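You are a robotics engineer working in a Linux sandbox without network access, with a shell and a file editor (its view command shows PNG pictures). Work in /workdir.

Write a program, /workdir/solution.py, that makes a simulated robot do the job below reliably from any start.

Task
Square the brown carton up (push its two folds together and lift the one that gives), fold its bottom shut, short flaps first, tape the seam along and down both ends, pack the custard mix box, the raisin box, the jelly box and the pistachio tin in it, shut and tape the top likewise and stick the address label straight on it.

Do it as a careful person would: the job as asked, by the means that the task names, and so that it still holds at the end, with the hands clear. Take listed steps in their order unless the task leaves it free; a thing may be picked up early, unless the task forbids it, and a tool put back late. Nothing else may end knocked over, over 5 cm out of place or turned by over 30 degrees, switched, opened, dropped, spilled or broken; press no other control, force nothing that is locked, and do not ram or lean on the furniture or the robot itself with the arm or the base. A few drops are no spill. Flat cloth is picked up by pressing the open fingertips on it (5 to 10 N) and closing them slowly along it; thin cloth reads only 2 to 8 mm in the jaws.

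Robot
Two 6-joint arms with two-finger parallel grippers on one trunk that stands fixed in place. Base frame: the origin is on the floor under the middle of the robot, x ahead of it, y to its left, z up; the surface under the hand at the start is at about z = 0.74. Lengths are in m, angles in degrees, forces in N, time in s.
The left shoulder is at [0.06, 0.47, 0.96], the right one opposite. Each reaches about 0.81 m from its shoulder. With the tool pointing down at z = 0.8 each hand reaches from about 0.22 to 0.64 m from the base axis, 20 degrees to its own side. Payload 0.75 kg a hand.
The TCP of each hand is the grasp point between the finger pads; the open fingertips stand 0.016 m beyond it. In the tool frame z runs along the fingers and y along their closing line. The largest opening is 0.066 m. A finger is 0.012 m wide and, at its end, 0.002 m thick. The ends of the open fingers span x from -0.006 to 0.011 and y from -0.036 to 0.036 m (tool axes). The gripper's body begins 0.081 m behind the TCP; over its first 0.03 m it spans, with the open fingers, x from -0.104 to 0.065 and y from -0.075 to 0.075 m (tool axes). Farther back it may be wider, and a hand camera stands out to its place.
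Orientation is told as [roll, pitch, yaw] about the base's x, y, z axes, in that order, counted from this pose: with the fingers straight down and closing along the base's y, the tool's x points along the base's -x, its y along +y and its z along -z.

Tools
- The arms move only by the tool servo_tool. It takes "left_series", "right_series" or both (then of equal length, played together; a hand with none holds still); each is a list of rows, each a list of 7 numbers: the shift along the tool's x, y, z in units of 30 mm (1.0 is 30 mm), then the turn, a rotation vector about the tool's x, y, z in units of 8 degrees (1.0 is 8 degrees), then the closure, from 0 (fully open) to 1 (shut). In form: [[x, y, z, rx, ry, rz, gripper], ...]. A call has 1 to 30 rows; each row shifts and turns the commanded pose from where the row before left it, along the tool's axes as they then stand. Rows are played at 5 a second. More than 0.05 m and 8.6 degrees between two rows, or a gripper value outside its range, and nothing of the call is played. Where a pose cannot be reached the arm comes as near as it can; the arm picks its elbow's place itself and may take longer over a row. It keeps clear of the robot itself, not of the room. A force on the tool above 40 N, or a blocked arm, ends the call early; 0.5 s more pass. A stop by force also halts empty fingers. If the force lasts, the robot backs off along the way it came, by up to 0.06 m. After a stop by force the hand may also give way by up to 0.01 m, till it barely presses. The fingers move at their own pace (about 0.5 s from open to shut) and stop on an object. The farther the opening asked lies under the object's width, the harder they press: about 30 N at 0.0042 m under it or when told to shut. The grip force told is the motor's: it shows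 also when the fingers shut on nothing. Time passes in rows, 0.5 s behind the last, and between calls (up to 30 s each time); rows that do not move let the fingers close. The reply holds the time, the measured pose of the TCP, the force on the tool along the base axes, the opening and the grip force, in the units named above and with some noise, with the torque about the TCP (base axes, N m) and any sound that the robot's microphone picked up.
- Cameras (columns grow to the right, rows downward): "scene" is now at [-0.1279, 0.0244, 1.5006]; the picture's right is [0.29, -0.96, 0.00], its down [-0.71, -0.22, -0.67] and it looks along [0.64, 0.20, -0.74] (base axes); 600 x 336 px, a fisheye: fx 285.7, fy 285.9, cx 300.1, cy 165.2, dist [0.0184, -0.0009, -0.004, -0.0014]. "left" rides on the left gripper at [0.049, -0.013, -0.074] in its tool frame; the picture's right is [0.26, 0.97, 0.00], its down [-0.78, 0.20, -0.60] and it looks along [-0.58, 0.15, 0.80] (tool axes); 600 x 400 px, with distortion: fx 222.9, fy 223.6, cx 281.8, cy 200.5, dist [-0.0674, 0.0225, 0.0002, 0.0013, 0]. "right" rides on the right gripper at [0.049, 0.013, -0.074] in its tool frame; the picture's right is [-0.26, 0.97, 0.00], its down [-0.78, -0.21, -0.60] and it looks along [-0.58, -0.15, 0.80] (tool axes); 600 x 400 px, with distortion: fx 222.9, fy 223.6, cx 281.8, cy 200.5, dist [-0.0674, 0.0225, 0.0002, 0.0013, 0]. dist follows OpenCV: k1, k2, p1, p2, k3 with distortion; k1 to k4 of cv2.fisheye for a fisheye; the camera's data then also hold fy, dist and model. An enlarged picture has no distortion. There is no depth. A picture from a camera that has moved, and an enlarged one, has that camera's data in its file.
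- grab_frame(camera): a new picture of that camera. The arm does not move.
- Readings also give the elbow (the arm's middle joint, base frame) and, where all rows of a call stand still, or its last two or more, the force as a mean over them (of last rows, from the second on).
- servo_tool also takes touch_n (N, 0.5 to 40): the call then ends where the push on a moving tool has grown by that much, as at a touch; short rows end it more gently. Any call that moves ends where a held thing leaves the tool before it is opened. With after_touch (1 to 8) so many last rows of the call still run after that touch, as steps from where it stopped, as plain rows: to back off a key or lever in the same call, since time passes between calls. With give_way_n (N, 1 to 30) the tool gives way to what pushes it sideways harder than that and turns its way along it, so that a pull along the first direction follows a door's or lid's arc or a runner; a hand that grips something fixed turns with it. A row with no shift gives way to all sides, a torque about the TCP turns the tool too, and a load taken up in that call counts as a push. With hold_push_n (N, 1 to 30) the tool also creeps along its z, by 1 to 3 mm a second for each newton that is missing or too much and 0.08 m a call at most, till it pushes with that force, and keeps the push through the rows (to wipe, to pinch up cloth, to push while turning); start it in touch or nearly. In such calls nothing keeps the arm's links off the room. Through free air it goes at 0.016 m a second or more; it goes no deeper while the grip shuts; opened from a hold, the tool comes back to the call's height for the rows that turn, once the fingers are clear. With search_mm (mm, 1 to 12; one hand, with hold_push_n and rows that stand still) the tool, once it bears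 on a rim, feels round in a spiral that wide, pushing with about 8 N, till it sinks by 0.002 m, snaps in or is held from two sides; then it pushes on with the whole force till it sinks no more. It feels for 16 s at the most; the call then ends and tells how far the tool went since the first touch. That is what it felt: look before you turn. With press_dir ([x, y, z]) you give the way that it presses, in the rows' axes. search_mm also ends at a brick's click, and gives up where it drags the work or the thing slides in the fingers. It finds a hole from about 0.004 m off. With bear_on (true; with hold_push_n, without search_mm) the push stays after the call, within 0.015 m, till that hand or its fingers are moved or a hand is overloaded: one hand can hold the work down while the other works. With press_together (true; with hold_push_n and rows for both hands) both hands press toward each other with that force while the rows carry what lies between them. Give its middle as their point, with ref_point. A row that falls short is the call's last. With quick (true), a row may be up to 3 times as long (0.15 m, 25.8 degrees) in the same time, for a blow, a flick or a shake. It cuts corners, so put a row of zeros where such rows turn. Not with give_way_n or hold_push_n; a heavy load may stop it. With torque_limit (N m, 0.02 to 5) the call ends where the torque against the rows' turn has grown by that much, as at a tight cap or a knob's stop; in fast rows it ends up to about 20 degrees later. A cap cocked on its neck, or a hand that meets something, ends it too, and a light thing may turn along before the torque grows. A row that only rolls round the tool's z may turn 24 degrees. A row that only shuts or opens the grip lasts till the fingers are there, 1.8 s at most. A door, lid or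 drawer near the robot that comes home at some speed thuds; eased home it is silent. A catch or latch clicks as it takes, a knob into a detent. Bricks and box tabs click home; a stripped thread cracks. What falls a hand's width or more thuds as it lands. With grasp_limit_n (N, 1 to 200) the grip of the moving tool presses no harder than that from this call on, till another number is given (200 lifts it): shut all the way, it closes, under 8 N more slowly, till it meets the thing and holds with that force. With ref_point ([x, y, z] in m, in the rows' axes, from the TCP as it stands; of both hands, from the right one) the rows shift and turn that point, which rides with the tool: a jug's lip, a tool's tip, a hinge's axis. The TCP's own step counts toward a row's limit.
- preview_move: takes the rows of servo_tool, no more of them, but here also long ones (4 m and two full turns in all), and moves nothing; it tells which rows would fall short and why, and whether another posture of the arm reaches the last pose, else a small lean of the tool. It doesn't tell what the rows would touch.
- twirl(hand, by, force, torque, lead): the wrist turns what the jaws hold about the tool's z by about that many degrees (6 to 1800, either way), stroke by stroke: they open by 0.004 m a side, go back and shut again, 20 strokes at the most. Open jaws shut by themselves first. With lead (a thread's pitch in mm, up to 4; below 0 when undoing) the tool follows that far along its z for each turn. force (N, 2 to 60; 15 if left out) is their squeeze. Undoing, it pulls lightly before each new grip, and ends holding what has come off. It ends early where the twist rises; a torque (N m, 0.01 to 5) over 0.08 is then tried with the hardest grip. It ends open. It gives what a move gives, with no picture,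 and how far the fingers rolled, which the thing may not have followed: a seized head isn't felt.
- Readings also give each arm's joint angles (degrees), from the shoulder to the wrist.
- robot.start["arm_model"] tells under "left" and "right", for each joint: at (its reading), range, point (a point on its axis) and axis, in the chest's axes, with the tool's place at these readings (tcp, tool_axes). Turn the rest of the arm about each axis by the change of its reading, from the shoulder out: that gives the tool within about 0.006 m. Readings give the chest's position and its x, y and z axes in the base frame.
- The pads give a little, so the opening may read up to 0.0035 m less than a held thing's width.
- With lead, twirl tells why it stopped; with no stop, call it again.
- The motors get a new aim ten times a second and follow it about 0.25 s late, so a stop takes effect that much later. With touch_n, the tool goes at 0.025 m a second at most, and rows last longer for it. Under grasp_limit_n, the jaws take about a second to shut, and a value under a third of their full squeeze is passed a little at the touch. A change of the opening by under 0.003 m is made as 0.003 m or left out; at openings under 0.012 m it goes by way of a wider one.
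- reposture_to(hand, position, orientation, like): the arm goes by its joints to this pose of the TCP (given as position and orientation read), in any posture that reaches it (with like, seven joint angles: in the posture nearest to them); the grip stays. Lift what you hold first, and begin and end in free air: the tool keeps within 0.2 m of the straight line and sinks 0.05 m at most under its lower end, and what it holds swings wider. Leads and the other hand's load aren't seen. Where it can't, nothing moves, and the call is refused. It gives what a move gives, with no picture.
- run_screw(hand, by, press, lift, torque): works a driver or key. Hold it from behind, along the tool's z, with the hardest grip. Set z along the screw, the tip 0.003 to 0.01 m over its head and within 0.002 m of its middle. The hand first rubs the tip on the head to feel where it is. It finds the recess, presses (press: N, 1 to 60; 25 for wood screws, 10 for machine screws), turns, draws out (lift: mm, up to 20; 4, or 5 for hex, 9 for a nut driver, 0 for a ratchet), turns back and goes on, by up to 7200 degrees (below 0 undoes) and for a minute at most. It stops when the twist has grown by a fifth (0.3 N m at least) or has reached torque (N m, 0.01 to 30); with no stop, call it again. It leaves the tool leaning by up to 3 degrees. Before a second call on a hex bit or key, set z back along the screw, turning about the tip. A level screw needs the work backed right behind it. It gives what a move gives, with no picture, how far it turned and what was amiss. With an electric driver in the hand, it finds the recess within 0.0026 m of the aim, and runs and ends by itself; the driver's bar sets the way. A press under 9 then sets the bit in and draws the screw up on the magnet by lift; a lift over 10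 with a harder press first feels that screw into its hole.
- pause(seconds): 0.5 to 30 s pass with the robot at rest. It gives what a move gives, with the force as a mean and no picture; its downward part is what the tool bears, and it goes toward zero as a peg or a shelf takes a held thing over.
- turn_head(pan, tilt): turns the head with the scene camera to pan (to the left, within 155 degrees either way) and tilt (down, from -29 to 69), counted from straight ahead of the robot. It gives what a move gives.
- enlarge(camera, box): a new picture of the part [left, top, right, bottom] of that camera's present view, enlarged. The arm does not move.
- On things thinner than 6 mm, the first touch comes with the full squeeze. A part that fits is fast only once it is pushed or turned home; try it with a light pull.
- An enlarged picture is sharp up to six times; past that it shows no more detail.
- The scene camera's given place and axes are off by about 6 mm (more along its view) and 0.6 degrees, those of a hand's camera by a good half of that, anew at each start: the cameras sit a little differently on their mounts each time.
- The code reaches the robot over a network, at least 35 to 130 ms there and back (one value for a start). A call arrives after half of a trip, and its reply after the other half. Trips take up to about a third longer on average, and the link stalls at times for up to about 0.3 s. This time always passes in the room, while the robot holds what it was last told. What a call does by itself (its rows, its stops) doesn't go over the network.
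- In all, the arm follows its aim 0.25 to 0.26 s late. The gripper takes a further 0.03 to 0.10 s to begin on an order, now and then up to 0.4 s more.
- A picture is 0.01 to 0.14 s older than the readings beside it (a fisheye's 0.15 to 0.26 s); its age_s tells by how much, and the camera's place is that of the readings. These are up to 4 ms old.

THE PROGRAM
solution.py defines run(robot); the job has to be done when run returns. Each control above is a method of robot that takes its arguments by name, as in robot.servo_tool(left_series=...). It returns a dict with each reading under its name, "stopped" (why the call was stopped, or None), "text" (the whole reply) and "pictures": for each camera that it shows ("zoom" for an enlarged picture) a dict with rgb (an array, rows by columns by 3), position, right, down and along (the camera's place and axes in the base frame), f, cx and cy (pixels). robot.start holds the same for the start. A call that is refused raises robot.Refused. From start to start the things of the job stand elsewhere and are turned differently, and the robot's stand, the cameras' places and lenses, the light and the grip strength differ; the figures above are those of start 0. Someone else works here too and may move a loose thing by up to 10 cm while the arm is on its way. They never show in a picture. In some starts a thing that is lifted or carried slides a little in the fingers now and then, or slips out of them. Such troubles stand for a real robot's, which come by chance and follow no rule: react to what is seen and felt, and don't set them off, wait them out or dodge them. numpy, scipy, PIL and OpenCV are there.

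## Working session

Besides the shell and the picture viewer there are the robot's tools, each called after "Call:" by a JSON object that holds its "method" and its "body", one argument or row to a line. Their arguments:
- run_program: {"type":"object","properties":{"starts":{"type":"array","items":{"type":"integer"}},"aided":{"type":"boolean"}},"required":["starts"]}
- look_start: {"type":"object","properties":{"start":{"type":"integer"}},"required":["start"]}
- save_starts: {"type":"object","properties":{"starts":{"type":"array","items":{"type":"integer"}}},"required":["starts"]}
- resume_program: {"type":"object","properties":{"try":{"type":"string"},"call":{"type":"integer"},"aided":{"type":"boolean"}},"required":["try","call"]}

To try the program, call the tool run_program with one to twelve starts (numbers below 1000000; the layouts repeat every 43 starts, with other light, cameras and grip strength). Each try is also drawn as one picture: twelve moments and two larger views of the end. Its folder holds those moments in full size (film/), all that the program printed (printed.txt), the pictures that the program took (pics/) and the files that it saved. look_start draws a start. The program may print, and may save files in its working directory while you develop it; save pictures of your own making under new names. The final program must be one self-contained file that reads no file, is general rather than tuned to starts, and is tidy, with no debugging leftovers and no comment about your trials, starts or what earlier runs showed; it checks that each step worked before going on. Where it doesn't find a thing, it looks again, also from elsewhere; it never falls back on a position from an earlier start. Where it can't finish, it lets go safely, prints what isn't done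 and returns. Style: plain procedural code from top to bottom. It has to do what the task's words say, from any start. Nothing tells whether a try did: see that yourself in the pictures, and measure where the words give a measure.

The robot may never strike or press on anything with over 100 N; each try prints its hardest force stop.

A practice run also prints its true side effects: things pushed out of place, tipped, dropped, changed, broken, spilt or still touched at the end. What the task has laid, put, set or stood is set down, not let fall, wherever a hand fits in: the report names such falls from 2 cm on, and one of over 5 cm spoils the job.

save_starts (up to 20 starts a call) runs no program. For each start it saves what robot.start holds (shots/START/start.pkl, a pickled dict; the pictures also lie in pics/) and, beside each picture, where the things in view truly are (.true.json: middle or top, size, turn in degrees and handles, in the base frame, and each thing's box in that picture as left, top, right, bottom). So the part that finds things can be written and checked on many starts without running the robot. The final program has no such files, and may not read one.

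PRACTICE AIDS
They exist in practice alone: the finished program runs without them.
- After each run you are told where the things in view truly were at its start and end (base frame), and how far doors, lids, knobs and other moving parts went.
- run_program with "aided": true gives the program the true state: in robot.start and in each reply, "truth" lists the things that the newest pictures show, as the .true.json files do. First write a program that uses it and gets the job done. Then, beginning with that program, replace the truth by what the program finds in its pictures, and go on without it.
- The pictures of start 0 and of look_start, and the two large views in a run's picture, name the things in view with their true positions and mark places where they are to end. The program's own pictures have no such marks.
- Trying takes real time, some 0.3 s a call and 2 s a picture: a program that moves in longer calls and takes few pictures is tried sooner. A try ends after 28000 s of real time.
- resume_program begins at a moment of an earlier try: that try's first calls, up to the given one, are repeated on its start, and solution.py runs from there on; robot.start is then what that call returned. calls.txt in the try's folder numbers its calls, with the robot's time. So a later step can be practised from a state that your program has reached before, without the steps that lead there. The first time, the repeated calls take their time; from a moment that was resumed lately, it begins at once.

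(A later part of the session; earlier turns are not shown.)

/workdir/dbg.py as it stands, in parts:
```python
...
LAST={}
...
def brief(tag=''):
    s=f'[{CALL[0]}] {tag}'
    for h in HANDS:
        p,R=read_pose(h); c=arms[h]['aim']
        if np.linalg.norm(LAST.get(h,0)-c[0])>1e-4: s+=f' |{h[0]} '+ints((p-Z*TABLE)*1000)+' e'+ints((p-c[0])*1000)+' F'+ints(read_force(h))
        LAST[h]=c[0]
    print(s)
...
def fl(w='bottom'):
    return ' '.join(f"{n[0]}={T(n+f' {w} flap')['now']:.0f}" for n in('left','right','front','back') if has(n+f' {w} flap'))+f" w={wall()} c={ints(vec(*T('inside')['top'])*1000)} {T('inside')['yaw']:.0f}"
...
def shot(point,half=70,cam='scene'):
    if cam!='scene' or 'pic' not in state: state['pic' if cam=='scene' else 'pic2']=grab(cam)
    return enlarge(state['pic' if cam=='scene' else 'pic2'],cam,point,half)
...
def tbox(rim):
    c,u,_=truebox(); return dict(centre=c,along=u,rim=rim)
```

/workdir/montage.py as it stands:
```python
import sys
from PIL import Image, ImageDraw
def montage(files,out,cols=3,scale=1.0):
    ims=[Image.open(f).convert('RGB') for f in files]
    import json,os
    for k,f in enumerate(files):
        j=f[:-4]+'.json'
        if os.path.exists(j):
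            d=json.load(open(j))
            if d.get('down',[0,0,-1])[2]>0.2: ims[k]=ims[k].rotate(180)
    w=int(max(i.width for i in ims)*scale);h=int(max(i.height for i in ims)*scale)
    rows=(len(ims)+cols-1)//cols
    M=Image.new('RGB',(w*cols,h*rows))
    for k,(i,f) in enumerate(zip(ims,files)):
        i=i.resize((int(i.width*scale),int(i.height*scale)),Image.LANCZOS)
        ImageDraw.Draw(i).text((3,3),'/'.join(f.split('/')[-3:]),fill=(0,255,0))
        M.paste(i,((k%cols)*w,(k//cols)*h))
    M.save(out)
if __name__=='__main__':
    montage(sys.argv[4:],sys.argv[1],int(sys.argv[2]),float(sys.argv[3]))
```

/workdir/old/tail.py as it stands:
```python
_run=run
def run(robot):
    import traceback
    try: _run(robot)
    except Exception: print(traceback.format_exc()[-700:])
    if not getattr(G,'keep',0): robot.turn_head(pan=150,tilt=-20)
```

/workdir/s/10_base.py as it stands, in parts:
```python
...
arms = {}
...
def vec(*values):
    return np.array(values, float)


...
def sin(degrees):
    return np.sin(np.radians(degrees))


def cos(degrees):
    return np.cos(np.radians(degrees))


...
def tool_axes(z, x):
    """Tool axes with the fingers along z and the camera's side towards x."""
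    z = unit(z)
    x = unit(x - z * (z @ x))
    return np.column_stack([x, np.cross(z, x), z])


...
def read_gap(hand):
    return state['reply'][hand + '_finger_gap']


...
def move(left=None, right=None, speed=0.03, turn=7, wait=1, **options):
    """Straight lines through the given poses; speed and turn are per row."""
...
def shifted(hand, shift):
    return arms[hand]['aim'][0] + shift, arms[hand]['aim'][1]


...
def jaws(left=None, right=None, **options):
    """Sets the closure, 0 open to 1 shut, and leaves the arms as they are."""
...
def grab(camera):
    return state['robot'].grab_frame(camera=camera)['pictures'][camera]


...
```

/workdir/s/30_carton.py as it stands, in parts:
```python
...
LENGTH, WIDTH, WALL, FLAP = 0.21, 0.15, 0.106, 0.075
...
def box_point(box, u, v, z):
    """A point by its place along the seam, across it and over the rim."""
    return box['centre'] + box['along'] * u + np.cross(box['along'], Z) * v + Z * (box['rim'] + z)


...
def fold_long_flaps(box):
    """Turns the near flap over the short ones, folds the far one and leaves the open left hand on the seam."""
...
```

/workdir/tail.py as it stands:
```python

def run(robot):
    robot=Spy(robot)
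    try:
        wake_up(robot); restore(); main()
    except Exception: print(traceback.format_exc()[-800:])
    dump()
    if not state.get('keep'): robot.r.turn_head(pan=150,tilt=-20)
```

```bash
cd /workdir && ls && cat b.py && cat s/10_base.py
```

```text
b.py
dbg.py
dl.py
dry.py
l.sh
m.sh
montage.py
old
pics
runs
s
shots
solution.py
start0
tail.py
v
x
#!/usr/bin/env python3
"""b.py EXPERIMENT [RUN CALL]: build solution.py; CALL counts as in the log of that run; prints the resume arguments"""
import sys,glob,pickle,os,re
def rundir(n): return glob.glob(f'/workdir/runs/{int(n):03d}_*')[0]
def load(n):
    f=open(rundir(n)+'/dat.pkl','rb'); o=[]
    while True:
        try: o.append(pickle.load(f))
        except EOFError: return o
def offset(n):
    m=re.search(r'^BASE=(\d+)',open(rundir(n)+'/solution.py').read(),re.M); return int(m.group(1)) if m else 0
def sources(): return ''.join(open(f).read()+'\n\n' for f in sorted(glob.glob('/workdir/s/*.py')))
if __name__=='__main__':
    src=sources()+open('dbg.py').read()
    for f in sys.argv[1].split(','): src+=open('x/'+f+'.py').read()
    if len(sys.argv)>2:
        d=[x for x in load(sys.argv[2]) if x[0]<=int(sys.argv[3])][-1]; base=offset(sys.argv[2])+int(sys.argv[3])
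        src+=f"\nBASE={base}\nSAVED='{pickle.dumps((d[1],d[4],d[3])).hex()}'\n"; pickle.dump(d,open('/tmp/from.pkl','wb'))
        print('resume',os.path.basename(rundir(sys.argv[2])),base)
    elif os.path.exists('/tmp/from.pkl'): os.remove('/tmp/from.pkl')
    src+=open('tail.py').read(); compile(src,'s','exec'); open('solution.py','w').write(src)
import cv2
import numpy as np
from scipy import ndimage, optimize
from scipy.spatial.transform import Rotation

X, Y, Z = np.eye(3)
HANDS = ('left', 'right')
SIDE = {'left': 1, 'right': -1}
TABLE = 0.74

state = {}
arms = {}


# ---------------------------------------------------------------- geometry

def vec(*values):
    return np.array(values, float)


def unit(v):
    return v / np.linalg.norm(v)


def sin(degrees):
    return np.sin(np.radians(degrees))


def cos(degrees):
    return np.cos(np.radians(degrees))


def rot(axis, degrees):
    return Rotation.from_rotvec(unit(axis) * np.radians(degrees)).as_matrix()


def rotvec(matrix):
    return np.degrees(Rotation.from_matrix(matrix).as_rotvec())


def heading(v):
    return np.degrees(np.arctan2(v[1], v[0]))


def wrap(degrees, period=360):
    return (degrees + period / 2) % period - period / 2


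def tool_axes(z, x):
    """Tool axes with the fingers along z and the camera's side towards x."""
    z = unit(z)
    x = unit(x - z * (z @ x))
    return np.column_stack([x, np.cross(z, x), z])


# ---------------------------------------------------------------- arm model
# A pose is (place of the fingertips, tool axes).

DOWN = np.diag([-1.0, 1.0, -1.0])
UPPER_ARM, FOREARM, HAND, TIP = 0.3059, 0.3, 0.2157, 0.016
JOINT_LOW = vec(-172, -102, 5, -172, -103, -172)
JOINT_HIGH = vec(172, 68, 175, 172, 124, 172)
JOINT_LAG = vec(0.1, 0.66, 0.37, 0.2, 0.22, 0.15)
JOINT_STIFFNESS = vec(68, 240, 220, 55, 70, 10)


def shoulder(hand):
    return vec(0.06, 0.47 * SIDE[hand], 0.96)


def joint_signs(hand):
    return vec(-SIDE[hand], 1, 1, -SIDE[hand], 1, -SIDE[hand])


def chain(hand, joints):
    """Pose, joint axes and points on those axes at these joint angles."""
    q = joints * joint_signs(hand)
    waist = rot(Z, q[0])
    elbow = shoulder(hand) + waist @ rot(Y, q[1] + 11.31) @ Z * UPPER_ARM
    forearm = waist @ rot(Y, q[1] + q[2] - 90)
    wrist = elbow + forearm @ X * FOREARM
    bent = forearm @ rot(X, q[3]) @ rot(Y, q[4])
    axes = np.array([Z, waist @ Y, waist @ Y, forearm @ X, bent @ Y, bent @ X])
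    points = np.array([shoulder(hand), shoulder(hand), elbow, wrist, wrist, wrist])
    pose = (wrist + bent @ X * HAND, bent @ rot(X, q[5]) @ rot(Y, -90) @ DOWN)
    return pose, axes * joint_signs(hand)[:, None], points


def solve(hand, pose, near=None):
    """Joint angles for a pose: nearest to `near`, else with the wrist bent down."""
    wrist = pose[0] - HAND * pose[1][:, 2] - shoulder(hand)
    out, far = np.hypot(wrist[0], wrist[1]), np.linalg.norm(wrist)
    if far > UPPER_ARM + FOREARM - 0.004:
        return None
    lean = np.arctan2(out, wrist[2]) - np.arccos(
        (UPPER_ARM ** 2 + far ** 2 - FOREARM ** 2) / (2 * UPPER_ARM * far))
    pitch = np.degrees(np.arctan2(UPPER_ARM * np.cos(lean) - wrist[2], out - UPPER_ARM * np.sin(lean)))
    lift = np.degrees(lean) - 11.31
    rest = (rot(Z, heading(wrist)) @ rot(Y, pitch)).T @ pose[1] @ DOWN @ rot(Y, 90)
    roll, bend, twist = Rotation.from_matrix(rest).as_euler('XYX', degrees=True)
    q = vec(heading(wrist), lift, pitch + 90 - lift, roll, bend, twist) * joint_signs(hand)
    if near is None:
        return q
    both = [near + wrap(c - near) for c in (q, q * vec(1, 1, 1, 1, -1, 1) + vec(0, 0, 0, 180, 0, 180))]
    return min(both, key=lambda c: np.abs(c - near).sum())


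def allowed(joints):
    return joints is not None and (joints > JOINT_LOW).all() and (joints < JOINT_HIGH).all()


# ---------------------------------------------------------------- moving

def note(reply):
    state['reply'] = reply
    return reply


def read_joints(hand):
    return np.delete(state['reply'][hand + '_joint angles'], 2)


def read_pose(hand):
    axes = Rotation.from_euler('xyz', state['reply'][hand + '_orientation'], degrees=True).as_matrix() @ DOWN
    return vec(*state['reply'][hand + '_position']) + axes[:, 2] * TIP, axes


def read_gap(hand):
    return state['reply'][hand + '_finger_gap']


def read_force(hand):
    return vec(*state['reply'][hand + '_force'])


def rest_at_reading(hand):
    arms[hand].update(aim=read_pose(hand), sent=read_pose(hand), joints=read_joints(hand), way=np.zeros(6))


def wake_up(robot):
    state['robot'] = robot
    note(robot.start)
    for hand in HANDS:
        arms[hand] = {'grip': 0.0, 'sag': vec(0, -0.3, 0.05, 0, -0.14, 0), 'push': np.zeros(3)}
        rest_at_reading(hand)


def step_count(a, b, speed, turn):
    steps = max(np.linalg.norm(b[0] - a[0]) / speed, np.linalg.norm(rotvec(a[1].T @ b[1])) / turn)
    return max(1, int(np.ceil(steps - 1e-6)))


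def between(a, b, share):
    turn = Rotation.from_rotvec(np.radians(rotvec(a[1].T @ b[1])) * share).as_matrix()
    return a[0] + (b[0] - a[0]) * share, a[1] @ turn


def row_between(a, b, grip):
    shift = (b[0] - b[1][:, 2] * TIP) - (a[0] - a[1][:, 2] * TIP)
    return [float(v) for v in (*(a[1].T @ shift / 0.03), *(rotvec(a[1].T @ b[1]) / 8), grip)]


def commands(hand, path, push):
    """Poses that lead the soft, sticking joints along the path while the tip pushes."""
    arm = arms[hand]
    joints, way, poses = arm['joints'], arm['way'].copy(), []
    mark = read_joints(hand) if not arm['push'].any() and not push.any() else joints
    for count, pose in enumerate(path, 1):
        joints = solve(hand, pose, joints)
        if not allowed(joints):
            raise RuntimeError(f'the {hand} hand cannot reach {np.round(pose[0], 3)}')
        moving = np.abs(joints - mark) > 0.15
        way, mark = np.where(moving, np.sign(joints - mark), way), np.where(moving, joints, mark)
        _, axes, points = chain(hand, joints)
        force = arm['push'] + (push - arm['push']) * count / len(path)
        give = np.degrees(np.cross(axes, pose[0] - points) @ force / JOINT_STIFFNESS)
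        poses.append(chain(hand, joints + way * JOINT_LAG + arm['sag'] + give)[0])
    return poses, joints, way


def play(paths, free=True, push=None, **options):
    """Plays one pose a row. In free air the lag that is left is learned as sag."""
    push = {hand: (push or {}).get(hand, np.zeros(3)) for hand in paths}
    plans = {hand: commands(hand, paths[hand], push[hand]) for hand in paths}
    rows = {hand: [] for hand in paths}
    last = {hand: arms[hand]['sent'] for hand in paths}
    for index in range(len(next(iter(paths.values())))):
        steps = max(step_count(last[hand], plans[hand][0][index], 0.046, 8.4) for hand in paths)
        for hand in paths:
            poses = [between(last[hand], plans[hand][0][index], k / steps) for k in range(steps + 1)]
            rows[hand] += [row_between(a, b, arms[hand]['grip']) for a, b in zip(poses, poses[1:])]
            last[hand] = poses[-1]
    for first in range(0, len(next(iter(rows.values()))), 30):
        series = {hand + '_series': rows[hand][first:first + 30] for hand in paths}
        reply = note(state['robot'].servo_tool(**series, **options))
        if reply['stopped']:
            for hand in paths:
                rest_at_reading(hand)
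                arms[hand]['push'] = np.zeros(3)
            return False
    for hand in paths:
        arm = arms[hand]
        arm.update(aim=paths[hand][-1], sent=last[hand], joints=plans[hand][1], way=plans[hand][2], push=push[hand])
        if (free is True or free == hand) and not push[hand].any():
            arm['sag'] = arm['sag'] + 0.8 * np.clip(arm['joints'] - read_joints(hand), -2.5, 2.5)
    return True


def as_lists(left, right):
    goals = {hand: goal for hand, goal in zip(HANDS, (left, right)) if goal is not None}
    goals = {hand: goal if isinstance(goal, list) else [goal] for hand, goal in goals.items()}
    longest = max(len(goal) for goal in goals.values())
    return {hand: goal + goal[-1:] * (longest - len(goal)) for hand, goal in goals.items()}


def move(left=None, right=None, speed=0.03, turn=7, wait=1, **options):
    """Straight lines through the given poses; speed and turn are per row."""
    goals = as_lists(left, right)
    paths = {hand: [arms[hand]['aim']] for hand in goals}
    for stage in zip(*goals.values()):
        steps = max(step_count(paths[hand][-1], goal, speed, turn) for hand, goal in zip(goals, stage))
        for hand, goal in zip(goals, stage):
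            start = paths[hand][-1]
            paths[hand] += [between(start, goal, k / steps) for k in range(1, steps + 1)]
    return play({hand: path[1:] + path[-1:] * wait for hand, path in paths.items()}, **options)


def swing(left=None, right=None, turn=7, wait=1, **options):
    """Even joint motion through the given poses, which cannot run into a joint's stop."""
    goals = as_lists(left, right)
    paths = {hand: [] for hand in goals}
    now = {hand: arms[hand]['joints'] for hand in goals}
    for stage in zip(*goals.values()):
        ends = {hand: solve(hand, goal) for hand, goal in zip(goals, stage)}
        for hand, goal in zip(goals, stage):
            if not allowed(ends[hand]):
                raise RuntimeError(f'the {hand} hand cannot reach {np.round(goal[0], 3)}')
        steps = max(max(step_count(chain(hand, now[hand])[0], goal, 0.03, turn),
                        int(np.abs(ends[hand] - now[hand]).max() / turn) + 1) for hand, goal in zip(goals, stage))
        for hand in goals:
            paths[hand] += [chain(hand, now[hand] + (ends[hand] - now[hand]) * k / steps)[0]
                            for k in range(1, steps + 1)]
        now = ends
    return play({hand: path + path[-1:] * wait for hand, path in paths.items()}, **options)


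def shifted(hand, shift):
    return arms[hand]['aim'][0] + shift, arms[hand]['aim'][1]


def settle(*hands):
    """Takes out what is left of the lag, in free air."""
    for _ in range(2):
        late = [h for h in hands if np.linalg.norm(read_pose(h)[0] - arms[h]['aim'][0]) > 0.002]
        if late:
            move(**{hand: arms[hand]['aim'] for hand in late})


def jaws(left=None, right=None, **options):
    """Sets the closure, 0 open to 1 shut, and leaves the arms as they are."""
    series = {}
    for hand, closure in zip(HANDS, (left, right)):
        if closure is not None:
            arms[hand]['grip'] = float(closure)
            series[hand + '_series'] = [[0.0] * 6 + [float(closure)]]
    if note(state['robot'].servo_tool(**series, **options))['stopped']:
        for name in series:
            rest_at_reading(name.split('_')[0])


def pause(seconds):
    note(state['robot'].pause(seconds=seconds))


# ---------------------------------------------------------------- cameras

def turn_head(pan, tilt):
    note(state['robot'].turn_head(pan=float(pan), tilt=float(tilt)))


def grab(camera):
    return state['robot'].grab_frame(camera=camera)['pictures'][camera]


def project(picture, points):
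    offset = np.asarray(points) - picture['position']
    x, y, z = offset @ picture['right'], offset @ picture['down'], offset @ picture['along']
    k = picture.get('dist')
    if picture.get('model') == 'fisheye':
        radius = np.hypot(x, y) + 1e-12
        angle = np.arctan2(radius, z)
        scale = angle * np.polyval([k[3], k[2], k[1], k[0], 1], angle ** 2) / radius
        a, b = x * scale, y * scale
    else:
        a, b = x / np.maximum(z, 1e-3), y / np.maximum(z, 1e-3)
        if picture.get('model') == 'radial':
            r2 = np.minimum(a * a + b * b, 6)
            scale = np.polyval([k[4], k[1], k[0], 1], r2)
            a, b = (a * scale + 2 * k[2] * a * b + k[3] * (r2 + 2 * a * a),
                    b * scale + k[2] * (r2 + 2 * b * b) + 2 * k[3] * a * b)
    return np.stack([picture['cx'] + picture['f'] * a, picture['cy'] + picture.get('fy', picture['f']) * b], -1)


def enlarge(picture, camera, point, half):
    """A sharper picture of the square round a point, `half` pixels to each side."""
    height, width = picture['rgb'].shape[:2]
    u, v = np.clip(project(picture, point), half, (width - half, height - half))
    box = [int(u - half), int(v - half), int(u + half), int(v + half)]
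    return state['robot'].enlarge(camera=camera, box=box)['pictures']['zoom']
```

```bash
cd /workdir && cat s/30_carton.py && cat x/a.py && cat dbg.py tail.py && cat l.sh m.sh
```

```text
# ---------------------------------------------------------------- the carton

LENGTH, WIDTH, WALL, FLAP = 0.21, 0.15, 0.106, 0.075


def leaning(towards, degrees, x):
    """Tool axes with the fingers down and the hand leaning towards a level direction."""
    return tool_axes(-Z * cos(degrees) - towards * sin(degrees), x)


def square_up(right_fold, along):
    """Pushes the two folds together, lifts the right one and bends the tube past square."""
    ahead = np.cross(along, Z)
    left_fold = right_fold + along * (LENGTH + WIDTH)

    def left_at(point, tilt=22):
        return point, leaning(along, tilt, -ahead)

    def right_at(point, tilt=35):
        return point, leaning(-along, tilt, -ahead)

    arms['left']['grip'] = arms['right']['grip'] = 1.0
    swing(left_at(left_fold + along * 0.012 + Z * 0.15), right_at(right_fold - along * 0.012 + Z * 0.15))
    move(left_at(left_fold + along * 0.012 + Z * 0.02), right_at(right_fold - along * 0.012 + Z * 0.02))
    low = {'left': left_at(left_fold + along * 0.003 + Z * 0.002), 'right': right_at(right_fold + Z * 0.008)}
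    move(left_at(low['left'][0] + along * 0.009), right_at(low['right'][0] - along * 0.012), speed=0.008)
    for force in (3, 15):
        move(**low, speed=0.004, wait=2, push={'left': -along * force, 'right': along * force}, free=False)
    for angle, force, shift, left_tilt, right_tilt in (
            (9, 15, 0, 22, 35), (20, 12, 0, 22, 35), (30, 9, 0.02, 22, 40), (45, 6, 0.05, 22, 45),
            (60, 4, 0.08, 30, 50), (75, 3, 0.11, 44, 50), (90, 3, 0.12, 46, 40), (98, 3, 0.12, 46, 30)):
        foot = left_fold - along * shift
        fold = foot - along * (LENGTH + WIDTH * cos(angle)) + Z * (0.006 + WIDTH * sin(angle))
        move(left_at(foot + along * 0.002 + Z * 0.002, left_tilt), right_at(fold, right_tilt), speed=0.008,
             push={'left': -along * force, 'right': unit(foot - fold) * force}, free=False)
    corner = foot - along * LENGTH + Z * 0.004

    def lean_on(angle, force):
        move(right=right_at(corner + WIDTH * (Z * sin(angle) - along * cos(angle)), 15), speed=0.01,
             push={'right': unit(along * 0.25 - Z) * force}, free=False)

    lean_on(100, 8)
    move(left=[shifted('left', along * 0.06 + Z * 0.08), left_at(foot + along * 0.2 + Z * 0.25)], speed=0.02)
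    for angle in (110, 122, 134):
        lean_on(angle, 5)
    pause(10)
    for angle in (120, 105, 97):
        lean_on(angle, 1)
    move(right=shifted('right', Z * 0.03), speed=0.008)
    move(right=shifted('right', Z * 0.1))


def stand_up(hinge, along, goal, goal_along, depth):
    """Takes the lying tube by its upper near flap and stands it on its far end, `depth` from that hinge."""
    turn = wrap(heading(goal_along) - heading(along))
    ahead = np.cross(along, Z)
    first_edge = vec(*(hinge + ahead * depth)[:2], TABLE)
    last_edge = goal - np.cross(goal_along, Z) * WIDTH / 2

    def grasp(angle, lift, back=0.0):
        side = rot(Z, turn * min(1, angle / 60)) @ along
        tube = rot(side, angle) @ np.column_stack([np.cross(side, Z), side, Z])
        edge = last_edge + (first_edge - last_edge) * cos(angle)
        fingers = rot(side, max(12, angle + 2)) @ np.cross(side, Z)
        return edge + tube @ vec(-depth, 0, WIDTH + 0.005) + Z * lift - fingers * (0.019 + back), tool_axes(fingers, -side)

    arms['right']['grip'] = 0.0
    swing(right=grasp(0, 0.12, 0.07))
    move(right=grasp(0, 0, 0.07))
    move(right=grasp(0, 0), speed=0.015)
    jaws(right=1)
    brief(f'pinch {read_gap("right")}')
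    move(right=[grasp(angle, lift) for angle, lift in (
        (10, 0), (20, 0.005), (30, 0.01), (40, 0.012), (50, 0.012), (60, 0.012), (70, 0.012), (80, 0.01), (90, 0.006))],
        speed=0.015, turn=5)
    move(right=grasp(90, -0.002), speed=0.004, free=False)
    jaws(right=0)
    move(right=shifted('right', Z * 0.09), speed=0.02)


def box_point(box, u, v, z):
    """A point by its place along the seam, across it and over the rim."""
    return box['centre'] + box['along'] * u + np.cross(box['along'], Z) * v + Z * (box['rim'] + z)


def fold_short_flaps(box):
    """Folds both short flaps in at once, and leaves the open right hand on the two of them."""
    along = box['along']
    ahead = np.cross(along, Z)

    def left(angle, radius, v=0.0, out=0.0):
        u = LENGTH / 2 + 0.005 * cos(angle) - radius * sin(angle) + out
        return box_point(box, u, v, radius * cos(angle) - 0.002), leaning(along, 58, -along)

    def right(angle, v=0.0, out=0.0, radius=0.068):
        u = 0.033 - LENGTH / 2 - 0.003 * cos(angle) + (radius + 0.003) * sin(angle) - out
        return box_point(box, u, v, radius * cos(angle) - 0.002), tool_axes(-Z, -ahead)

    arms['left']['grip'], arms['right']['grip'] = 1.0, 0.0
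    swing(left(0, 0.13, out=0.03), right(0, out=0.025, radius=0.13))
    move(left(0, 0.06, out=0.02), right(0, out=0.02, radius=0.064), speed=0.015)
    settle(*HANDS)
    for left_angle, radius, right_angle, v in ((0, 0.06, 0, 0), (20, 0.06, 20, 0), (45, 0.056, 40, 0), (70, 0.05, 55, 0.015),
                                               (97, 0.045, 70, 0.03), (97, 0.045, 94, 0.03)):
        force = 3.0 * (left_angle > 0)
        move(left(left_angle, radius, -v), right(right_angle, v), speed=0.006, free=False,
             push={'left': (-along * cos(left_angle) - Z * sin(left_angle)) * force * 1.2,
                   'right': (along * cos(right_angle) - Z * sin(right_angle)) * force})
        brief(f'{left_angle} {fl()}')
    move(left=[shifted('left', along * 0.01 + Z * 0.03), shifted('left', along * 0.09 + Z * 0.06)], speed=0.015)
    brief(fl())


def fold_long_flaps(box):
    """Turns the near flap over the short ones, folds the far one and leaves the open left hand on the seam."""
    along = box['along']
    ahead = np.cross(along, Z)

    def pinch(angle, back=0.0):
        up = Z * cos(angle) + ahead * sin(angle)
        fingers = -up * cos(55) - along * sin(55)
        return box_point(box, 0.055, -WIDTH / 2 - 0.002, 0) + up * 0.026 - fingers * back, tool_axes(fingers, up)

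    def far(angle, radius, out=0.0):
        v = WIDTH / 2 + 0.002 + 0.011 * cos(angle) - radius * sin(angle) + out
        return box_point(box, -0.01, v, radius * cos(angle) + 0.002 * sin(angle)), tool_axes(-Z, -ahead)

    def near(angle, radius, out=0.0):
        v = 0.033 - WIDTH / 2 - 0.002 - 0.003 * cos(angle) + radius * sin(angle) - out
        return box_point(box, 0.075, v, radius * cos(angle) + 0.002 * sin(angle)), leaning(along, 50, -along)

    arms['left']['grip'] = 0.0
    move(left=pinch(0, 0.09))
    move(left=pinch(0), speed=0.015)
    jaws(left=1)
    brief(f'pinch {read_gap("left")} {fl()}')
    for angle in (15, 30, 45, 65):
        move(left=pinch(angle), turn=4, free=False)
        brief(f'{angle} {fl()}')
    shot(box_point(box, 0, 0, 0))
    move(right=[shifted('right', Z * 0.1), far(0, 0.1, 0.025), far(0, 0.06, 0.02)], speed=0.02)
    brief(fl())
    for angle, radius in ((0, 0.06), (20, 0.06), (40, 0.057), (60, 0.052), (75, 0.05), (90, 0.048)):
        force = (-ahead * cos(angle) - Z * sin(angle)) * 4.5 * (angle > 0)
        move(arms['left']['aim'], far(angle, radius), speed=0.006, free=False,
             push={'left': -force * vec(0.7, 0.7, 0), 'right': force})
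        brief(f'{angle} {fl()}')
    shot(box_point(box, 0, 0, 0))
    jaws(left=0.6)
    move(left=[pinch(55, 0.02), pinch(45, 0.09)], speed=0.015)
    brief(fl())
    arms['left']['grip'] = 0.0
    move(left=[near(25, 0.1, 0.03), near(25, 0.055, 0.02)], speed=0.02)
    for angle, radius in ((35, 0.052), (55, 0.048), (75, 0.045), (90, 0.043)):
        move(left=near(angle, radius), speed=0.006, free=False, push={'left': (ahead * cos(angle) - Z * sin(angle)) * 5})
        brief(f'{angle} {fl()}')
    move(left=near(90, 0.043), free=False, push={'left': -Z * 12})
    pause(5)
    move(right=shifted('right', Z * 0.08), speed=0.015)
    brief(fl())
    shot(box_point(box, 0, 0, 0))
def main():
    grab('scene'); box=tbox(.181)
    fold_short_flaps(box)
    shot(box_point(box,0,0,0)); box=tbox(.181)
    fold_long_flaps(box)

# ======== debugging layer
import pickle, traceback, copy
np.set_printoptions(precision=4, suppress=True, linewidth=220)
_log=open('log.txt','w'); _dat=open('dat.pkl','wb'); TR={}; CALL=[0]
def print(*a):
    _log.write(' '.join(str(x) for x in a)+'\n'); _log.flush()
class Spy:
    def __init__(s,r): s.r=r; s.start=r.start; s.Refused=r.Refused; s.take(r.start)
    def take(s,r):
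        if 'truth' in r: TR.update({t['name']:t for t in r['truth']})
    def __getattr__(s,n):
        def f(**k):
            dump()
            r=getattr(s.r,n)(**k); CALL[0]+=1; s.take(r)
            short=[(a,b) for a,b in r.items() if 'out of reach' in a]
            if short: print('SHORT',CALL[0],short)
            if r.get('stopped'): print('STOP',CALL[0],r['stopped'][:110])
            std=('right joints','left joints','time_s','left_','right_','chest','head','pictures','text','truth','stopped','taken')
            o={a:b for a,b in r.items() if not a.startswith(std)}
            if o and n!='enlarge': print('   R',CALL[0],str(o)[:200])
            return r
        return f
def dump():
    if 'reply' in state:
        keep={k:v for k,v in state.items() if k not in('robot','reply') and not k.startswith('pic')}
        pickle.dump((CALL[0],copy.deepcopy(arms),{k:v for k,v in state['reply'].items() if k not in('pictures','text','arm_model')},dict(TR),keep),_dat); _dat.flush()
LAST={}
def ints(v): return ','.join(str(int(round(x))) for x in v)
def brief(tag=''):
    s=f'[{CALL[0]}] {tag}'
    for h in HANDS:
        p,R=read_pose(h); c=arms[h]['aim']
        if np.linalg.norm(LAST.get(h,0)-c[0])>1e-4: s+=f' |{h[0]} '+ints((p-Z*TABLE)*1000)+' e'+ints((p-c[0])*1000)+' F'+ints(read_force(h))
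        LAST[h]=c[0]
    print(s)
def T(n=''): return TR['brown carton'+(' '+n if n else '')]
def has(n): return 'brown carton '+n in TR
def wall():
    for n,t in TR.items():
        if 'wall' in n: return t['now'] if 'back' not in n else round(180-t['now'],1)
def fl(w='bottom'):
    return ' '.join(f"{n[0]}={T(n+f' {w} flap')['now']:.0f}" for n in('left','right','front','back') if has(n+f' {w} flap'))+f" w={wall()} c={ints(vec(*T('inside')['top'])*1000)} {T('inside')['yaw']:.0f}"
def truebox():
    t=T('inside'); u=vec(-cos(t['yaw']),-sin(t['yaw']),0); u*=np.sign(u[1]); c=vec(*t['top']); c[2]=TABLE
    return c+u*(-.075*cos(wall())),u,np.cross(u,Z)
def tr(*names):
    for n,t in TR.items():
        if not names or any(x in n for x in names): print('   T',{k:v for k,v in t.items() if k not in('box','shut_open','moves')})
def shot(point,half=70,cam='scene'):
    if cam!='scene' or 'pic' not in state: state['pic' if cam=='scene' else 'pic2']=grab(cam)
    return enlarge(state['pic' if cam=='scene' else 'pic2'],cam,point,half)
def restore():
    if 'SAVED' in globals():
        a,k,t=pickle.loads(bytes.fromhex(SAVED)); arms.update(a); state.update(k)
        for n,v in t.items(): TR.setdefault(n,v)
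def tbox(rim):
    c,u,_=truebox(); return dict(centre=c,along=u,rim=rim)

def run(robot):
    robot=Spy(robot)
    try:
        wake_up(robot); restore(); main()
    except Exception: print(traceback.format_exc()[-800:])
    dump()
    if not state.get('keep'): robot.r.turn_head(pan=150,tilt=-20)
#!/bin/bash
R=$(ls -d runs/* | sort -V | tail -1); cat $R/log.txt
#!/bin/bash
# m.sh pattern cols scale [skip] [run]
R=${5:-$(ls -d runs/* | sort -V | tail -1)}
rm -f v/m.png
python3 montage.py v/m.png ${2:-3} ${3:-0.7} $(for p in $1; do ls $R/pics/*$p.png; done | sort | tail -n +$((${4:-0}+1)))
```

Call:
{"method": "resume_program", "body": {
  "try": "032_start19",
  "call": 37,
  "aided": true
}}

```text
start 19: the program ran to its end; ended at 141 s after 41 calls; force stops 0; side effects: kit carton is still touched; kit carton left bottom is still touched; kit carton back bottom is still touched; kit carton front bottom is still touched; picture: runs/035_start19/film.png
truly, at the start (base frame, m): brown carton middle [0.397, -0.025, 0.742], turned -90.0 degrees; custard mix box middle [0.288, 0.195, 0.771], turned -87.0 degrees; brown carton inside top [0.35, -0.025, 0.818], turned -90.0 degrees; raisin box middle [0.398, 0.19, 0.765], turned -87.0 degrees; jelly box middle [0.398, 0.31, 0.764], turned -3.0 degrees; pistachio tin middle [0.288, 0.32, 0.771], turned -90.0 degrees; address label middle [0.572, 0.2, 0.815], turned -90.0 degrees; brown carton left bottom flap middle [0.31, 0.005, 0.748], turned to 0.0 degrees (shut 90.0, open 0.0); brown carton front bottom flap middle [0.306, -0.025, 0.742], turned to 0.0 degrees (shut 90.0, open 0.0); brown carton left wall middle [0.397, 0.005, 0.748], turned to 2.0 degrees (shut 90.0, open 0.0); brown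 carton back bottom flap middle [0.306, -0.175, 0.751], turned to 0.0 degrees (shut 90.0, open 0.0); brown carton back wall middle [0.397, -0.175, 0.751], turned to 178.0 degrees (shut 90.0, open 0.0); brown carton left top flap middle [0.485, 0.005, 0.748], turned to 0.0 degrees (shut 90.0, open 0.0); brown carton front top flap middle [0.489, -0.025, 0.742], turned to 0.0 degrees (shut 90.0, open 0.0); brown carton back top flap middle [0.489, -0.175, 0.751], turned to 0.0 degrees (shut 90.0, open 0.0); goods board middle [0.348, 0.25, 0.745], turned -90.0 degrees
truly, at the end (base frame, m): brown carton middle [0.211, -0.089, 0.869], turned -110.0 degrees; custard mix box middle [0.288, 0.195, 0.771], turned -87.0 degrees; brown carton inside top [0.283, -0.114, 0.916], turned -110.0 degrees; raisin box middle [0.398, 0.19, 0.765], turned -87.0 degrees; jelly box middle [0.398, 0.31, 0.764], turned -3.0 degrees; pistachio tin middle [0.288, 0.32, 0.771], turned -90.0 degrees; address label middle [0.572, 0.2, 0.815], turned -90.0 degrees; brown carton left bottom flap middle [0.304, -0.052, 0.917], turned to 92.4 degrees (shut 90.0, open 0.0); brown carton back bottom flap middle [0.359, -0.147, 0.96], turned to -8.7 degrees (shut 90.0, open 0.0); brown carton left wall middle [0.318, -0.016, 0.869], turned to 87.9 degrees (shut 90.0, open 0.0); brown carton front bottom flap middle [0.247, -0.101, 0.922], turned to 90.3 degrees (shut 90.0, open 0.0); brown carton back wall middle [0.354, -0.145, 0.869], turned to 92.1 degrees (shut 90.0, open 0.0); brown carton right bottom flap middle [0.26, -0.182, 0.918], turned to 90.0 degrees (shut 90.0, open 0.0); brown carton left top flap middle [0.318, -0.016, 0.781], turned to -0.0 degrees (shut 90.0, open 0.0); brown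 carton back top flap middle [0.351, -0.145, 0.778], turned to 3.6 degrees (shut 90.0, open 0.0); brown carton right wall middle [0.246, -0.218, 0.869], turned to 87.9 degrees (shut 90.0, open 0.0)
truly, parts that move: brown carton left bottom flap turns from 90 (shut) to 0 (open) degrees: 0 at the start, 0 to 99.7 on the way, 92.4 at the end; brown carton front bottom flap turns from 90 (shut) to 0 (open) degrees: 0 at the start, -3.6 to 90.3 on the way, 90.3 at the end; brown carton left wall turns from 90 (shut) to 0 (open) degrees: 2 at the start, 2 to 135 on the way, 87.9 at the end; brown carton back bottom flap turns from 90 (shut) to 0 (open) degrees: 0 at the start, -11.5 to 26.8 on the way, -8.7 at the end; brown carton back wall turns from 90 (shut) to 0 (open) degrees: 178 at the start, 45 to 178 on the way, 92.1 at the end; brown carton left top flap turns from 90 (shut) to 0 (open) degrees: 0 at the start, 0 to 0 on the way, -0 at the end; brown carton front top flap turns from 90 (shut) to 0 (open) degrees: 0 at the start, -0.1 to 7.8 on the way, 7.5 at the end; brown carton back top flap turns from 90 (shut) to 0 (open) degrees: 0 at the start, -10.6 to 6.5 on the way, 3.6 at the end
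```

```bash
cd /workdir && ./l.sh && ./m.sh _zoom 2 0.8
```

```text
[5] 0 l=2 r=2 f=0 b=-2 w=88.6 c=350,-141,916 -91 |l 352,-32,240 e1,1,1 F-3,4,0 |r 348,-219,246 e0,0,-1 F-5,-4,-2
[6] 20 l=21 r=21 f=0 b=-2 w=87.8 c=350,-140,916 -91 |l 354,-54,235 e2,1,0 F-2,8,1 |r 350,-197,242 e1,-2,-1 F-3,-6,0
[7] 45 l=44 r=44 f=0 b=-2 w=87.8 c=350,-140,916 -91 |l 353,-75,221 e2,0,2 F-2,5,4 |r 351,-174,230 e2,-1,-2 F-3,-6,1
[8] 70 l=62 r=59 f=-4 b=-3 w=85.4 c=355,-135,916 -89 |l 350,-79,205 e14,4,9 F4,0,9 |r 363,-159,216 e-2,0,-2 F-6,-6,4
[9] 97 l=96 r=75 f=-2 b=-1 w=87.4 c=357,-135,916 -88 |l 319,-84,175 e-2,-1,2 F0,-2,7 |r 378,-146,200 e-2,5,-2 F-5,-5,1
[10] 97 l=100 r=97 f=-2 b=-1 w=87.4 c=357,-135,916 -88 |r 378,-143,173 e-2,2,-2 F0,0,4
[11] l=96 r=98 f=-2 b=-1 w=87.4 c=357,-135,916 -88 |l 321,6,235 e-2,0,1 F3,-3,-2
[16] pinch 0.0024 l=96 r=98 f=-1 b=-1 w=88.1 c=358,-136,916 -88 |l 279,-86,207 e1,0,0 F-2,5,1
[17] 15 l=97 r=98 f=10 b=-1 w=88.3 c=358,-136,916 -89 |l 285,-86,207 e0,0,1 F-4,5,0
[18] 30 l=97 r=99 f=24 b=-1 w=88.3 c=358,-136,917 -89 |l 291,-86,206 e-1,0,3 F-3,4,2
[19] 45 l=97 r=99 f=38 b=-1 w=88.3 c=358,-136,916 -88 |l 297,-86,203 e0,-1,3 F-5,4,1
[20] 65 l=98 r=100 f=56 b=-1 w=88.0 c=360,-135,918 -88 |l 304,-85,199 e2,0,7 F-4,4,6
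[22] l=89 r=86 f=56 b=-1 w=87.7 c=365,-134,919 -88 |r 464,-143,236 e-1,1,-5 F8,6,2
[23] 0 l=89 r=86 f=56 b=5 w=87.8 c=360,-135,919 -88 |r 450,-148,240 e4,-3,-1 F9,5,1
[24] 20 l=88 r=87 f=58 b=13 w=88.4 c=350,-139,919 -90 |r 428,-150,238 e3,-4,0 F12,4,2
[25] 40 l=88 r=87 f=58 b=27 w=88.5 c=348,-140,919 -90 |r 416,-156,230 e9,-9,4 F12,3,5
[26] 60 l=88 r=87 f=57 b=27 w=88.5 c=337,-143,917 -92 |r 412,-160,214 e17,-13,6 F12,1,4
[27] 75 l=88 r=87 f=58 b=26 w=88.5 c=328,-147,917 -93 |r 409,-161,203 e20,-13,7 F15,3,7
[28] 90 l=88 r=87 f=58 b=19 w=88.6 c=321,-150,918 -93 |r 409,-163,186 e22,-16,3 F11,-3,5
[31] l=84 r=84 f=30 b=12 w=90.0 c=280,-120,916 -107 |l 332,-10,237 e1,0,1 F4,-5,-1
[33] 35 l=86 r=86 f=40 b=8 w=89.8 c=287,-121,916 -108 |l 333,-70,233 e-5,-6,9 F-9,5,11
[34] 55 l=86 r=86 f=43 b=7 w=89.7 c=290,-123,916 -109 |l 340,-73,233 e-8,-9,22 F-9,8,18
[35] 75 l=88 r=88 f=62 b=-8 w=89.3 c=281,-118,916 -109 |l 344,-73,213 e-9,-10,18 F-3,-1,18
[36] 90 l=89 r=88 f=71 b=-11 w=88.5 c=280,-117,916 -108 |l 344,-73,203 e-9,-9,20 F-4,5,21
[39] l=92 r=90 f=90 b=-8 w=87.8 c=283,-114,916 -110 |r 387,-148,265 e1,-1,2 F1,0,-2
```

View /workdir/v/m.png

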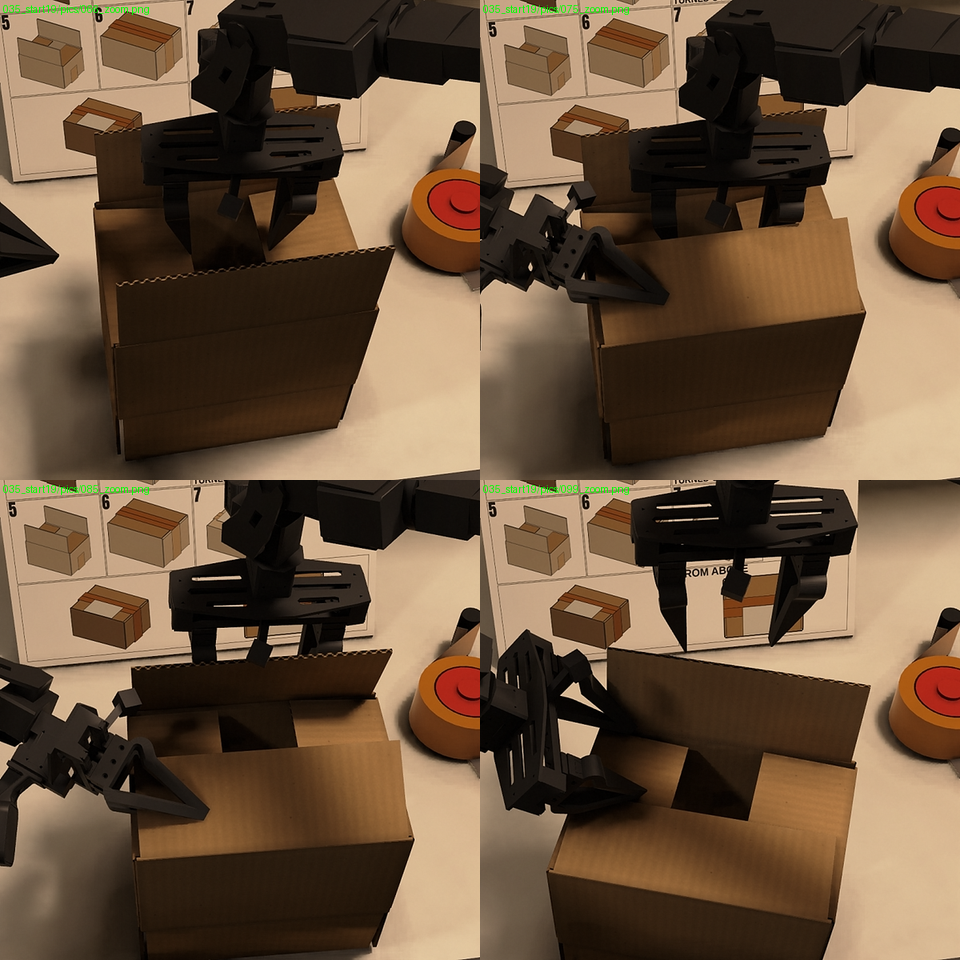

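```bash
cd /workdir && python3 - <<'E'
s=open('s/30_carton.py').read()
i=s.index('def fold_long_flaps')
s=s[:i]+'''def fold_long_flaps(box):
    """Turns the near flap over the short ones, folds the far one and leaves the open right hand on the seam."""
    along = box['along']
    ahead = np.cross(along, Z)

    def pinch(angle, back=0.0):
        up = Z * cos(angle) + ahead * sin(angle)
        fingers = -up * cos(55) - along * sin(55)
        return box_point(box, 0.06, -WIDTH / 2 - 0.002, 0) + up * 0.028 - fingers * back, tool_axes(fingers, up)

    def astride(v, z):
        return box_point(box, -0.02, v, z), tool_axes(-Z, along)

    def far(angle, radius, out=0.0):
        return astride(WIDTH / 2 + 0.004 - 0.033 - radius * sin(angle) + out, radius * cos(angle) + 0.002 * sin(angle))

    arms['left']['grip'] = 0.0
    move(left=pinch(0, 0.09))
    move(left=pinch(0), speed=0.015)
    jaws(left=1)
    brief(f'pinch {read_gap("left")} {fl()}')
    move(left=[pinch(angle) for angle in (15, 30, 45, 58, 70)], turn=4, free=False)
    brief(f'{fl()}')
    move(right=[shifted('right', Z * 0.11), far(0, 0.11, 0.025), far(0, 0.06, 0.02)], speed=0.02)
    brief(fl())
    for angle, radius in ((0, 0.06), (15, 0.062), (30, 0.062), (42, 0.062), (52, 0.058), (60, 0.052)):
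        force = (-ahead * cos(angle) - Z * sin(angle)) * 5.2 * (angle > 0)
        move(arms['left']['aim'], far(angle, radius), speed=0.006, free=False,
             push={'left': -force * vec(1, 1, 0), 'right': force})
        LAST.clear(); brief(f'{angle} {fl()}')
    shot(box_point(box, 0, 0, 0))
    move(arms['left']['aim'], astride(0, 0.023), speed=0.006, free=False, push={'right': -Z * 8})
    LAST.clear(); brief(fl())
    jaws(left=0.7)
    move(left=[pinch(62, 0.03), pinch(55, 0.1)], speed=0.015)
    brief(fl())
    move(right=astride(0, 0.002), speed=0.006, free=False, push={'right': -Z * 16})
    brief(fl())
    shot(box_point(box, 0, 0, 0))
'''
open('s/30_carton.py','w').write(s)
E
cat > x/a.py <<'E'
def main():
    grab('scene'); box=tbox(.181)
    fold_long_flaps(box)
E
./b.py a 35 13; python3 dry.py | tail -20; cat runs/035_start19/calls.txt | sed -n 44,56p | cut -c1-100
```

```text
resume 035_start19 50
5 {'l': '46 45 75 87 71 134'}  GAP((0.021), 'cam', 'rail')
dry ok
44 84.8 s servo_tool
45 86.6 s servo_tool
46 88.6 s servo_tool
47 90.4 s servo_tool
48 93.0 s servo_tool
49 93.1 s grab_frame
50 93.3 s enlarge
51 94.6 s servo_tool
52 96.6 s servo_tool
53 97.8 s servo_tool
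54 99.4 s servo_tool
55 101.0 s servo_tool
56 102.6 s servo_tool
```

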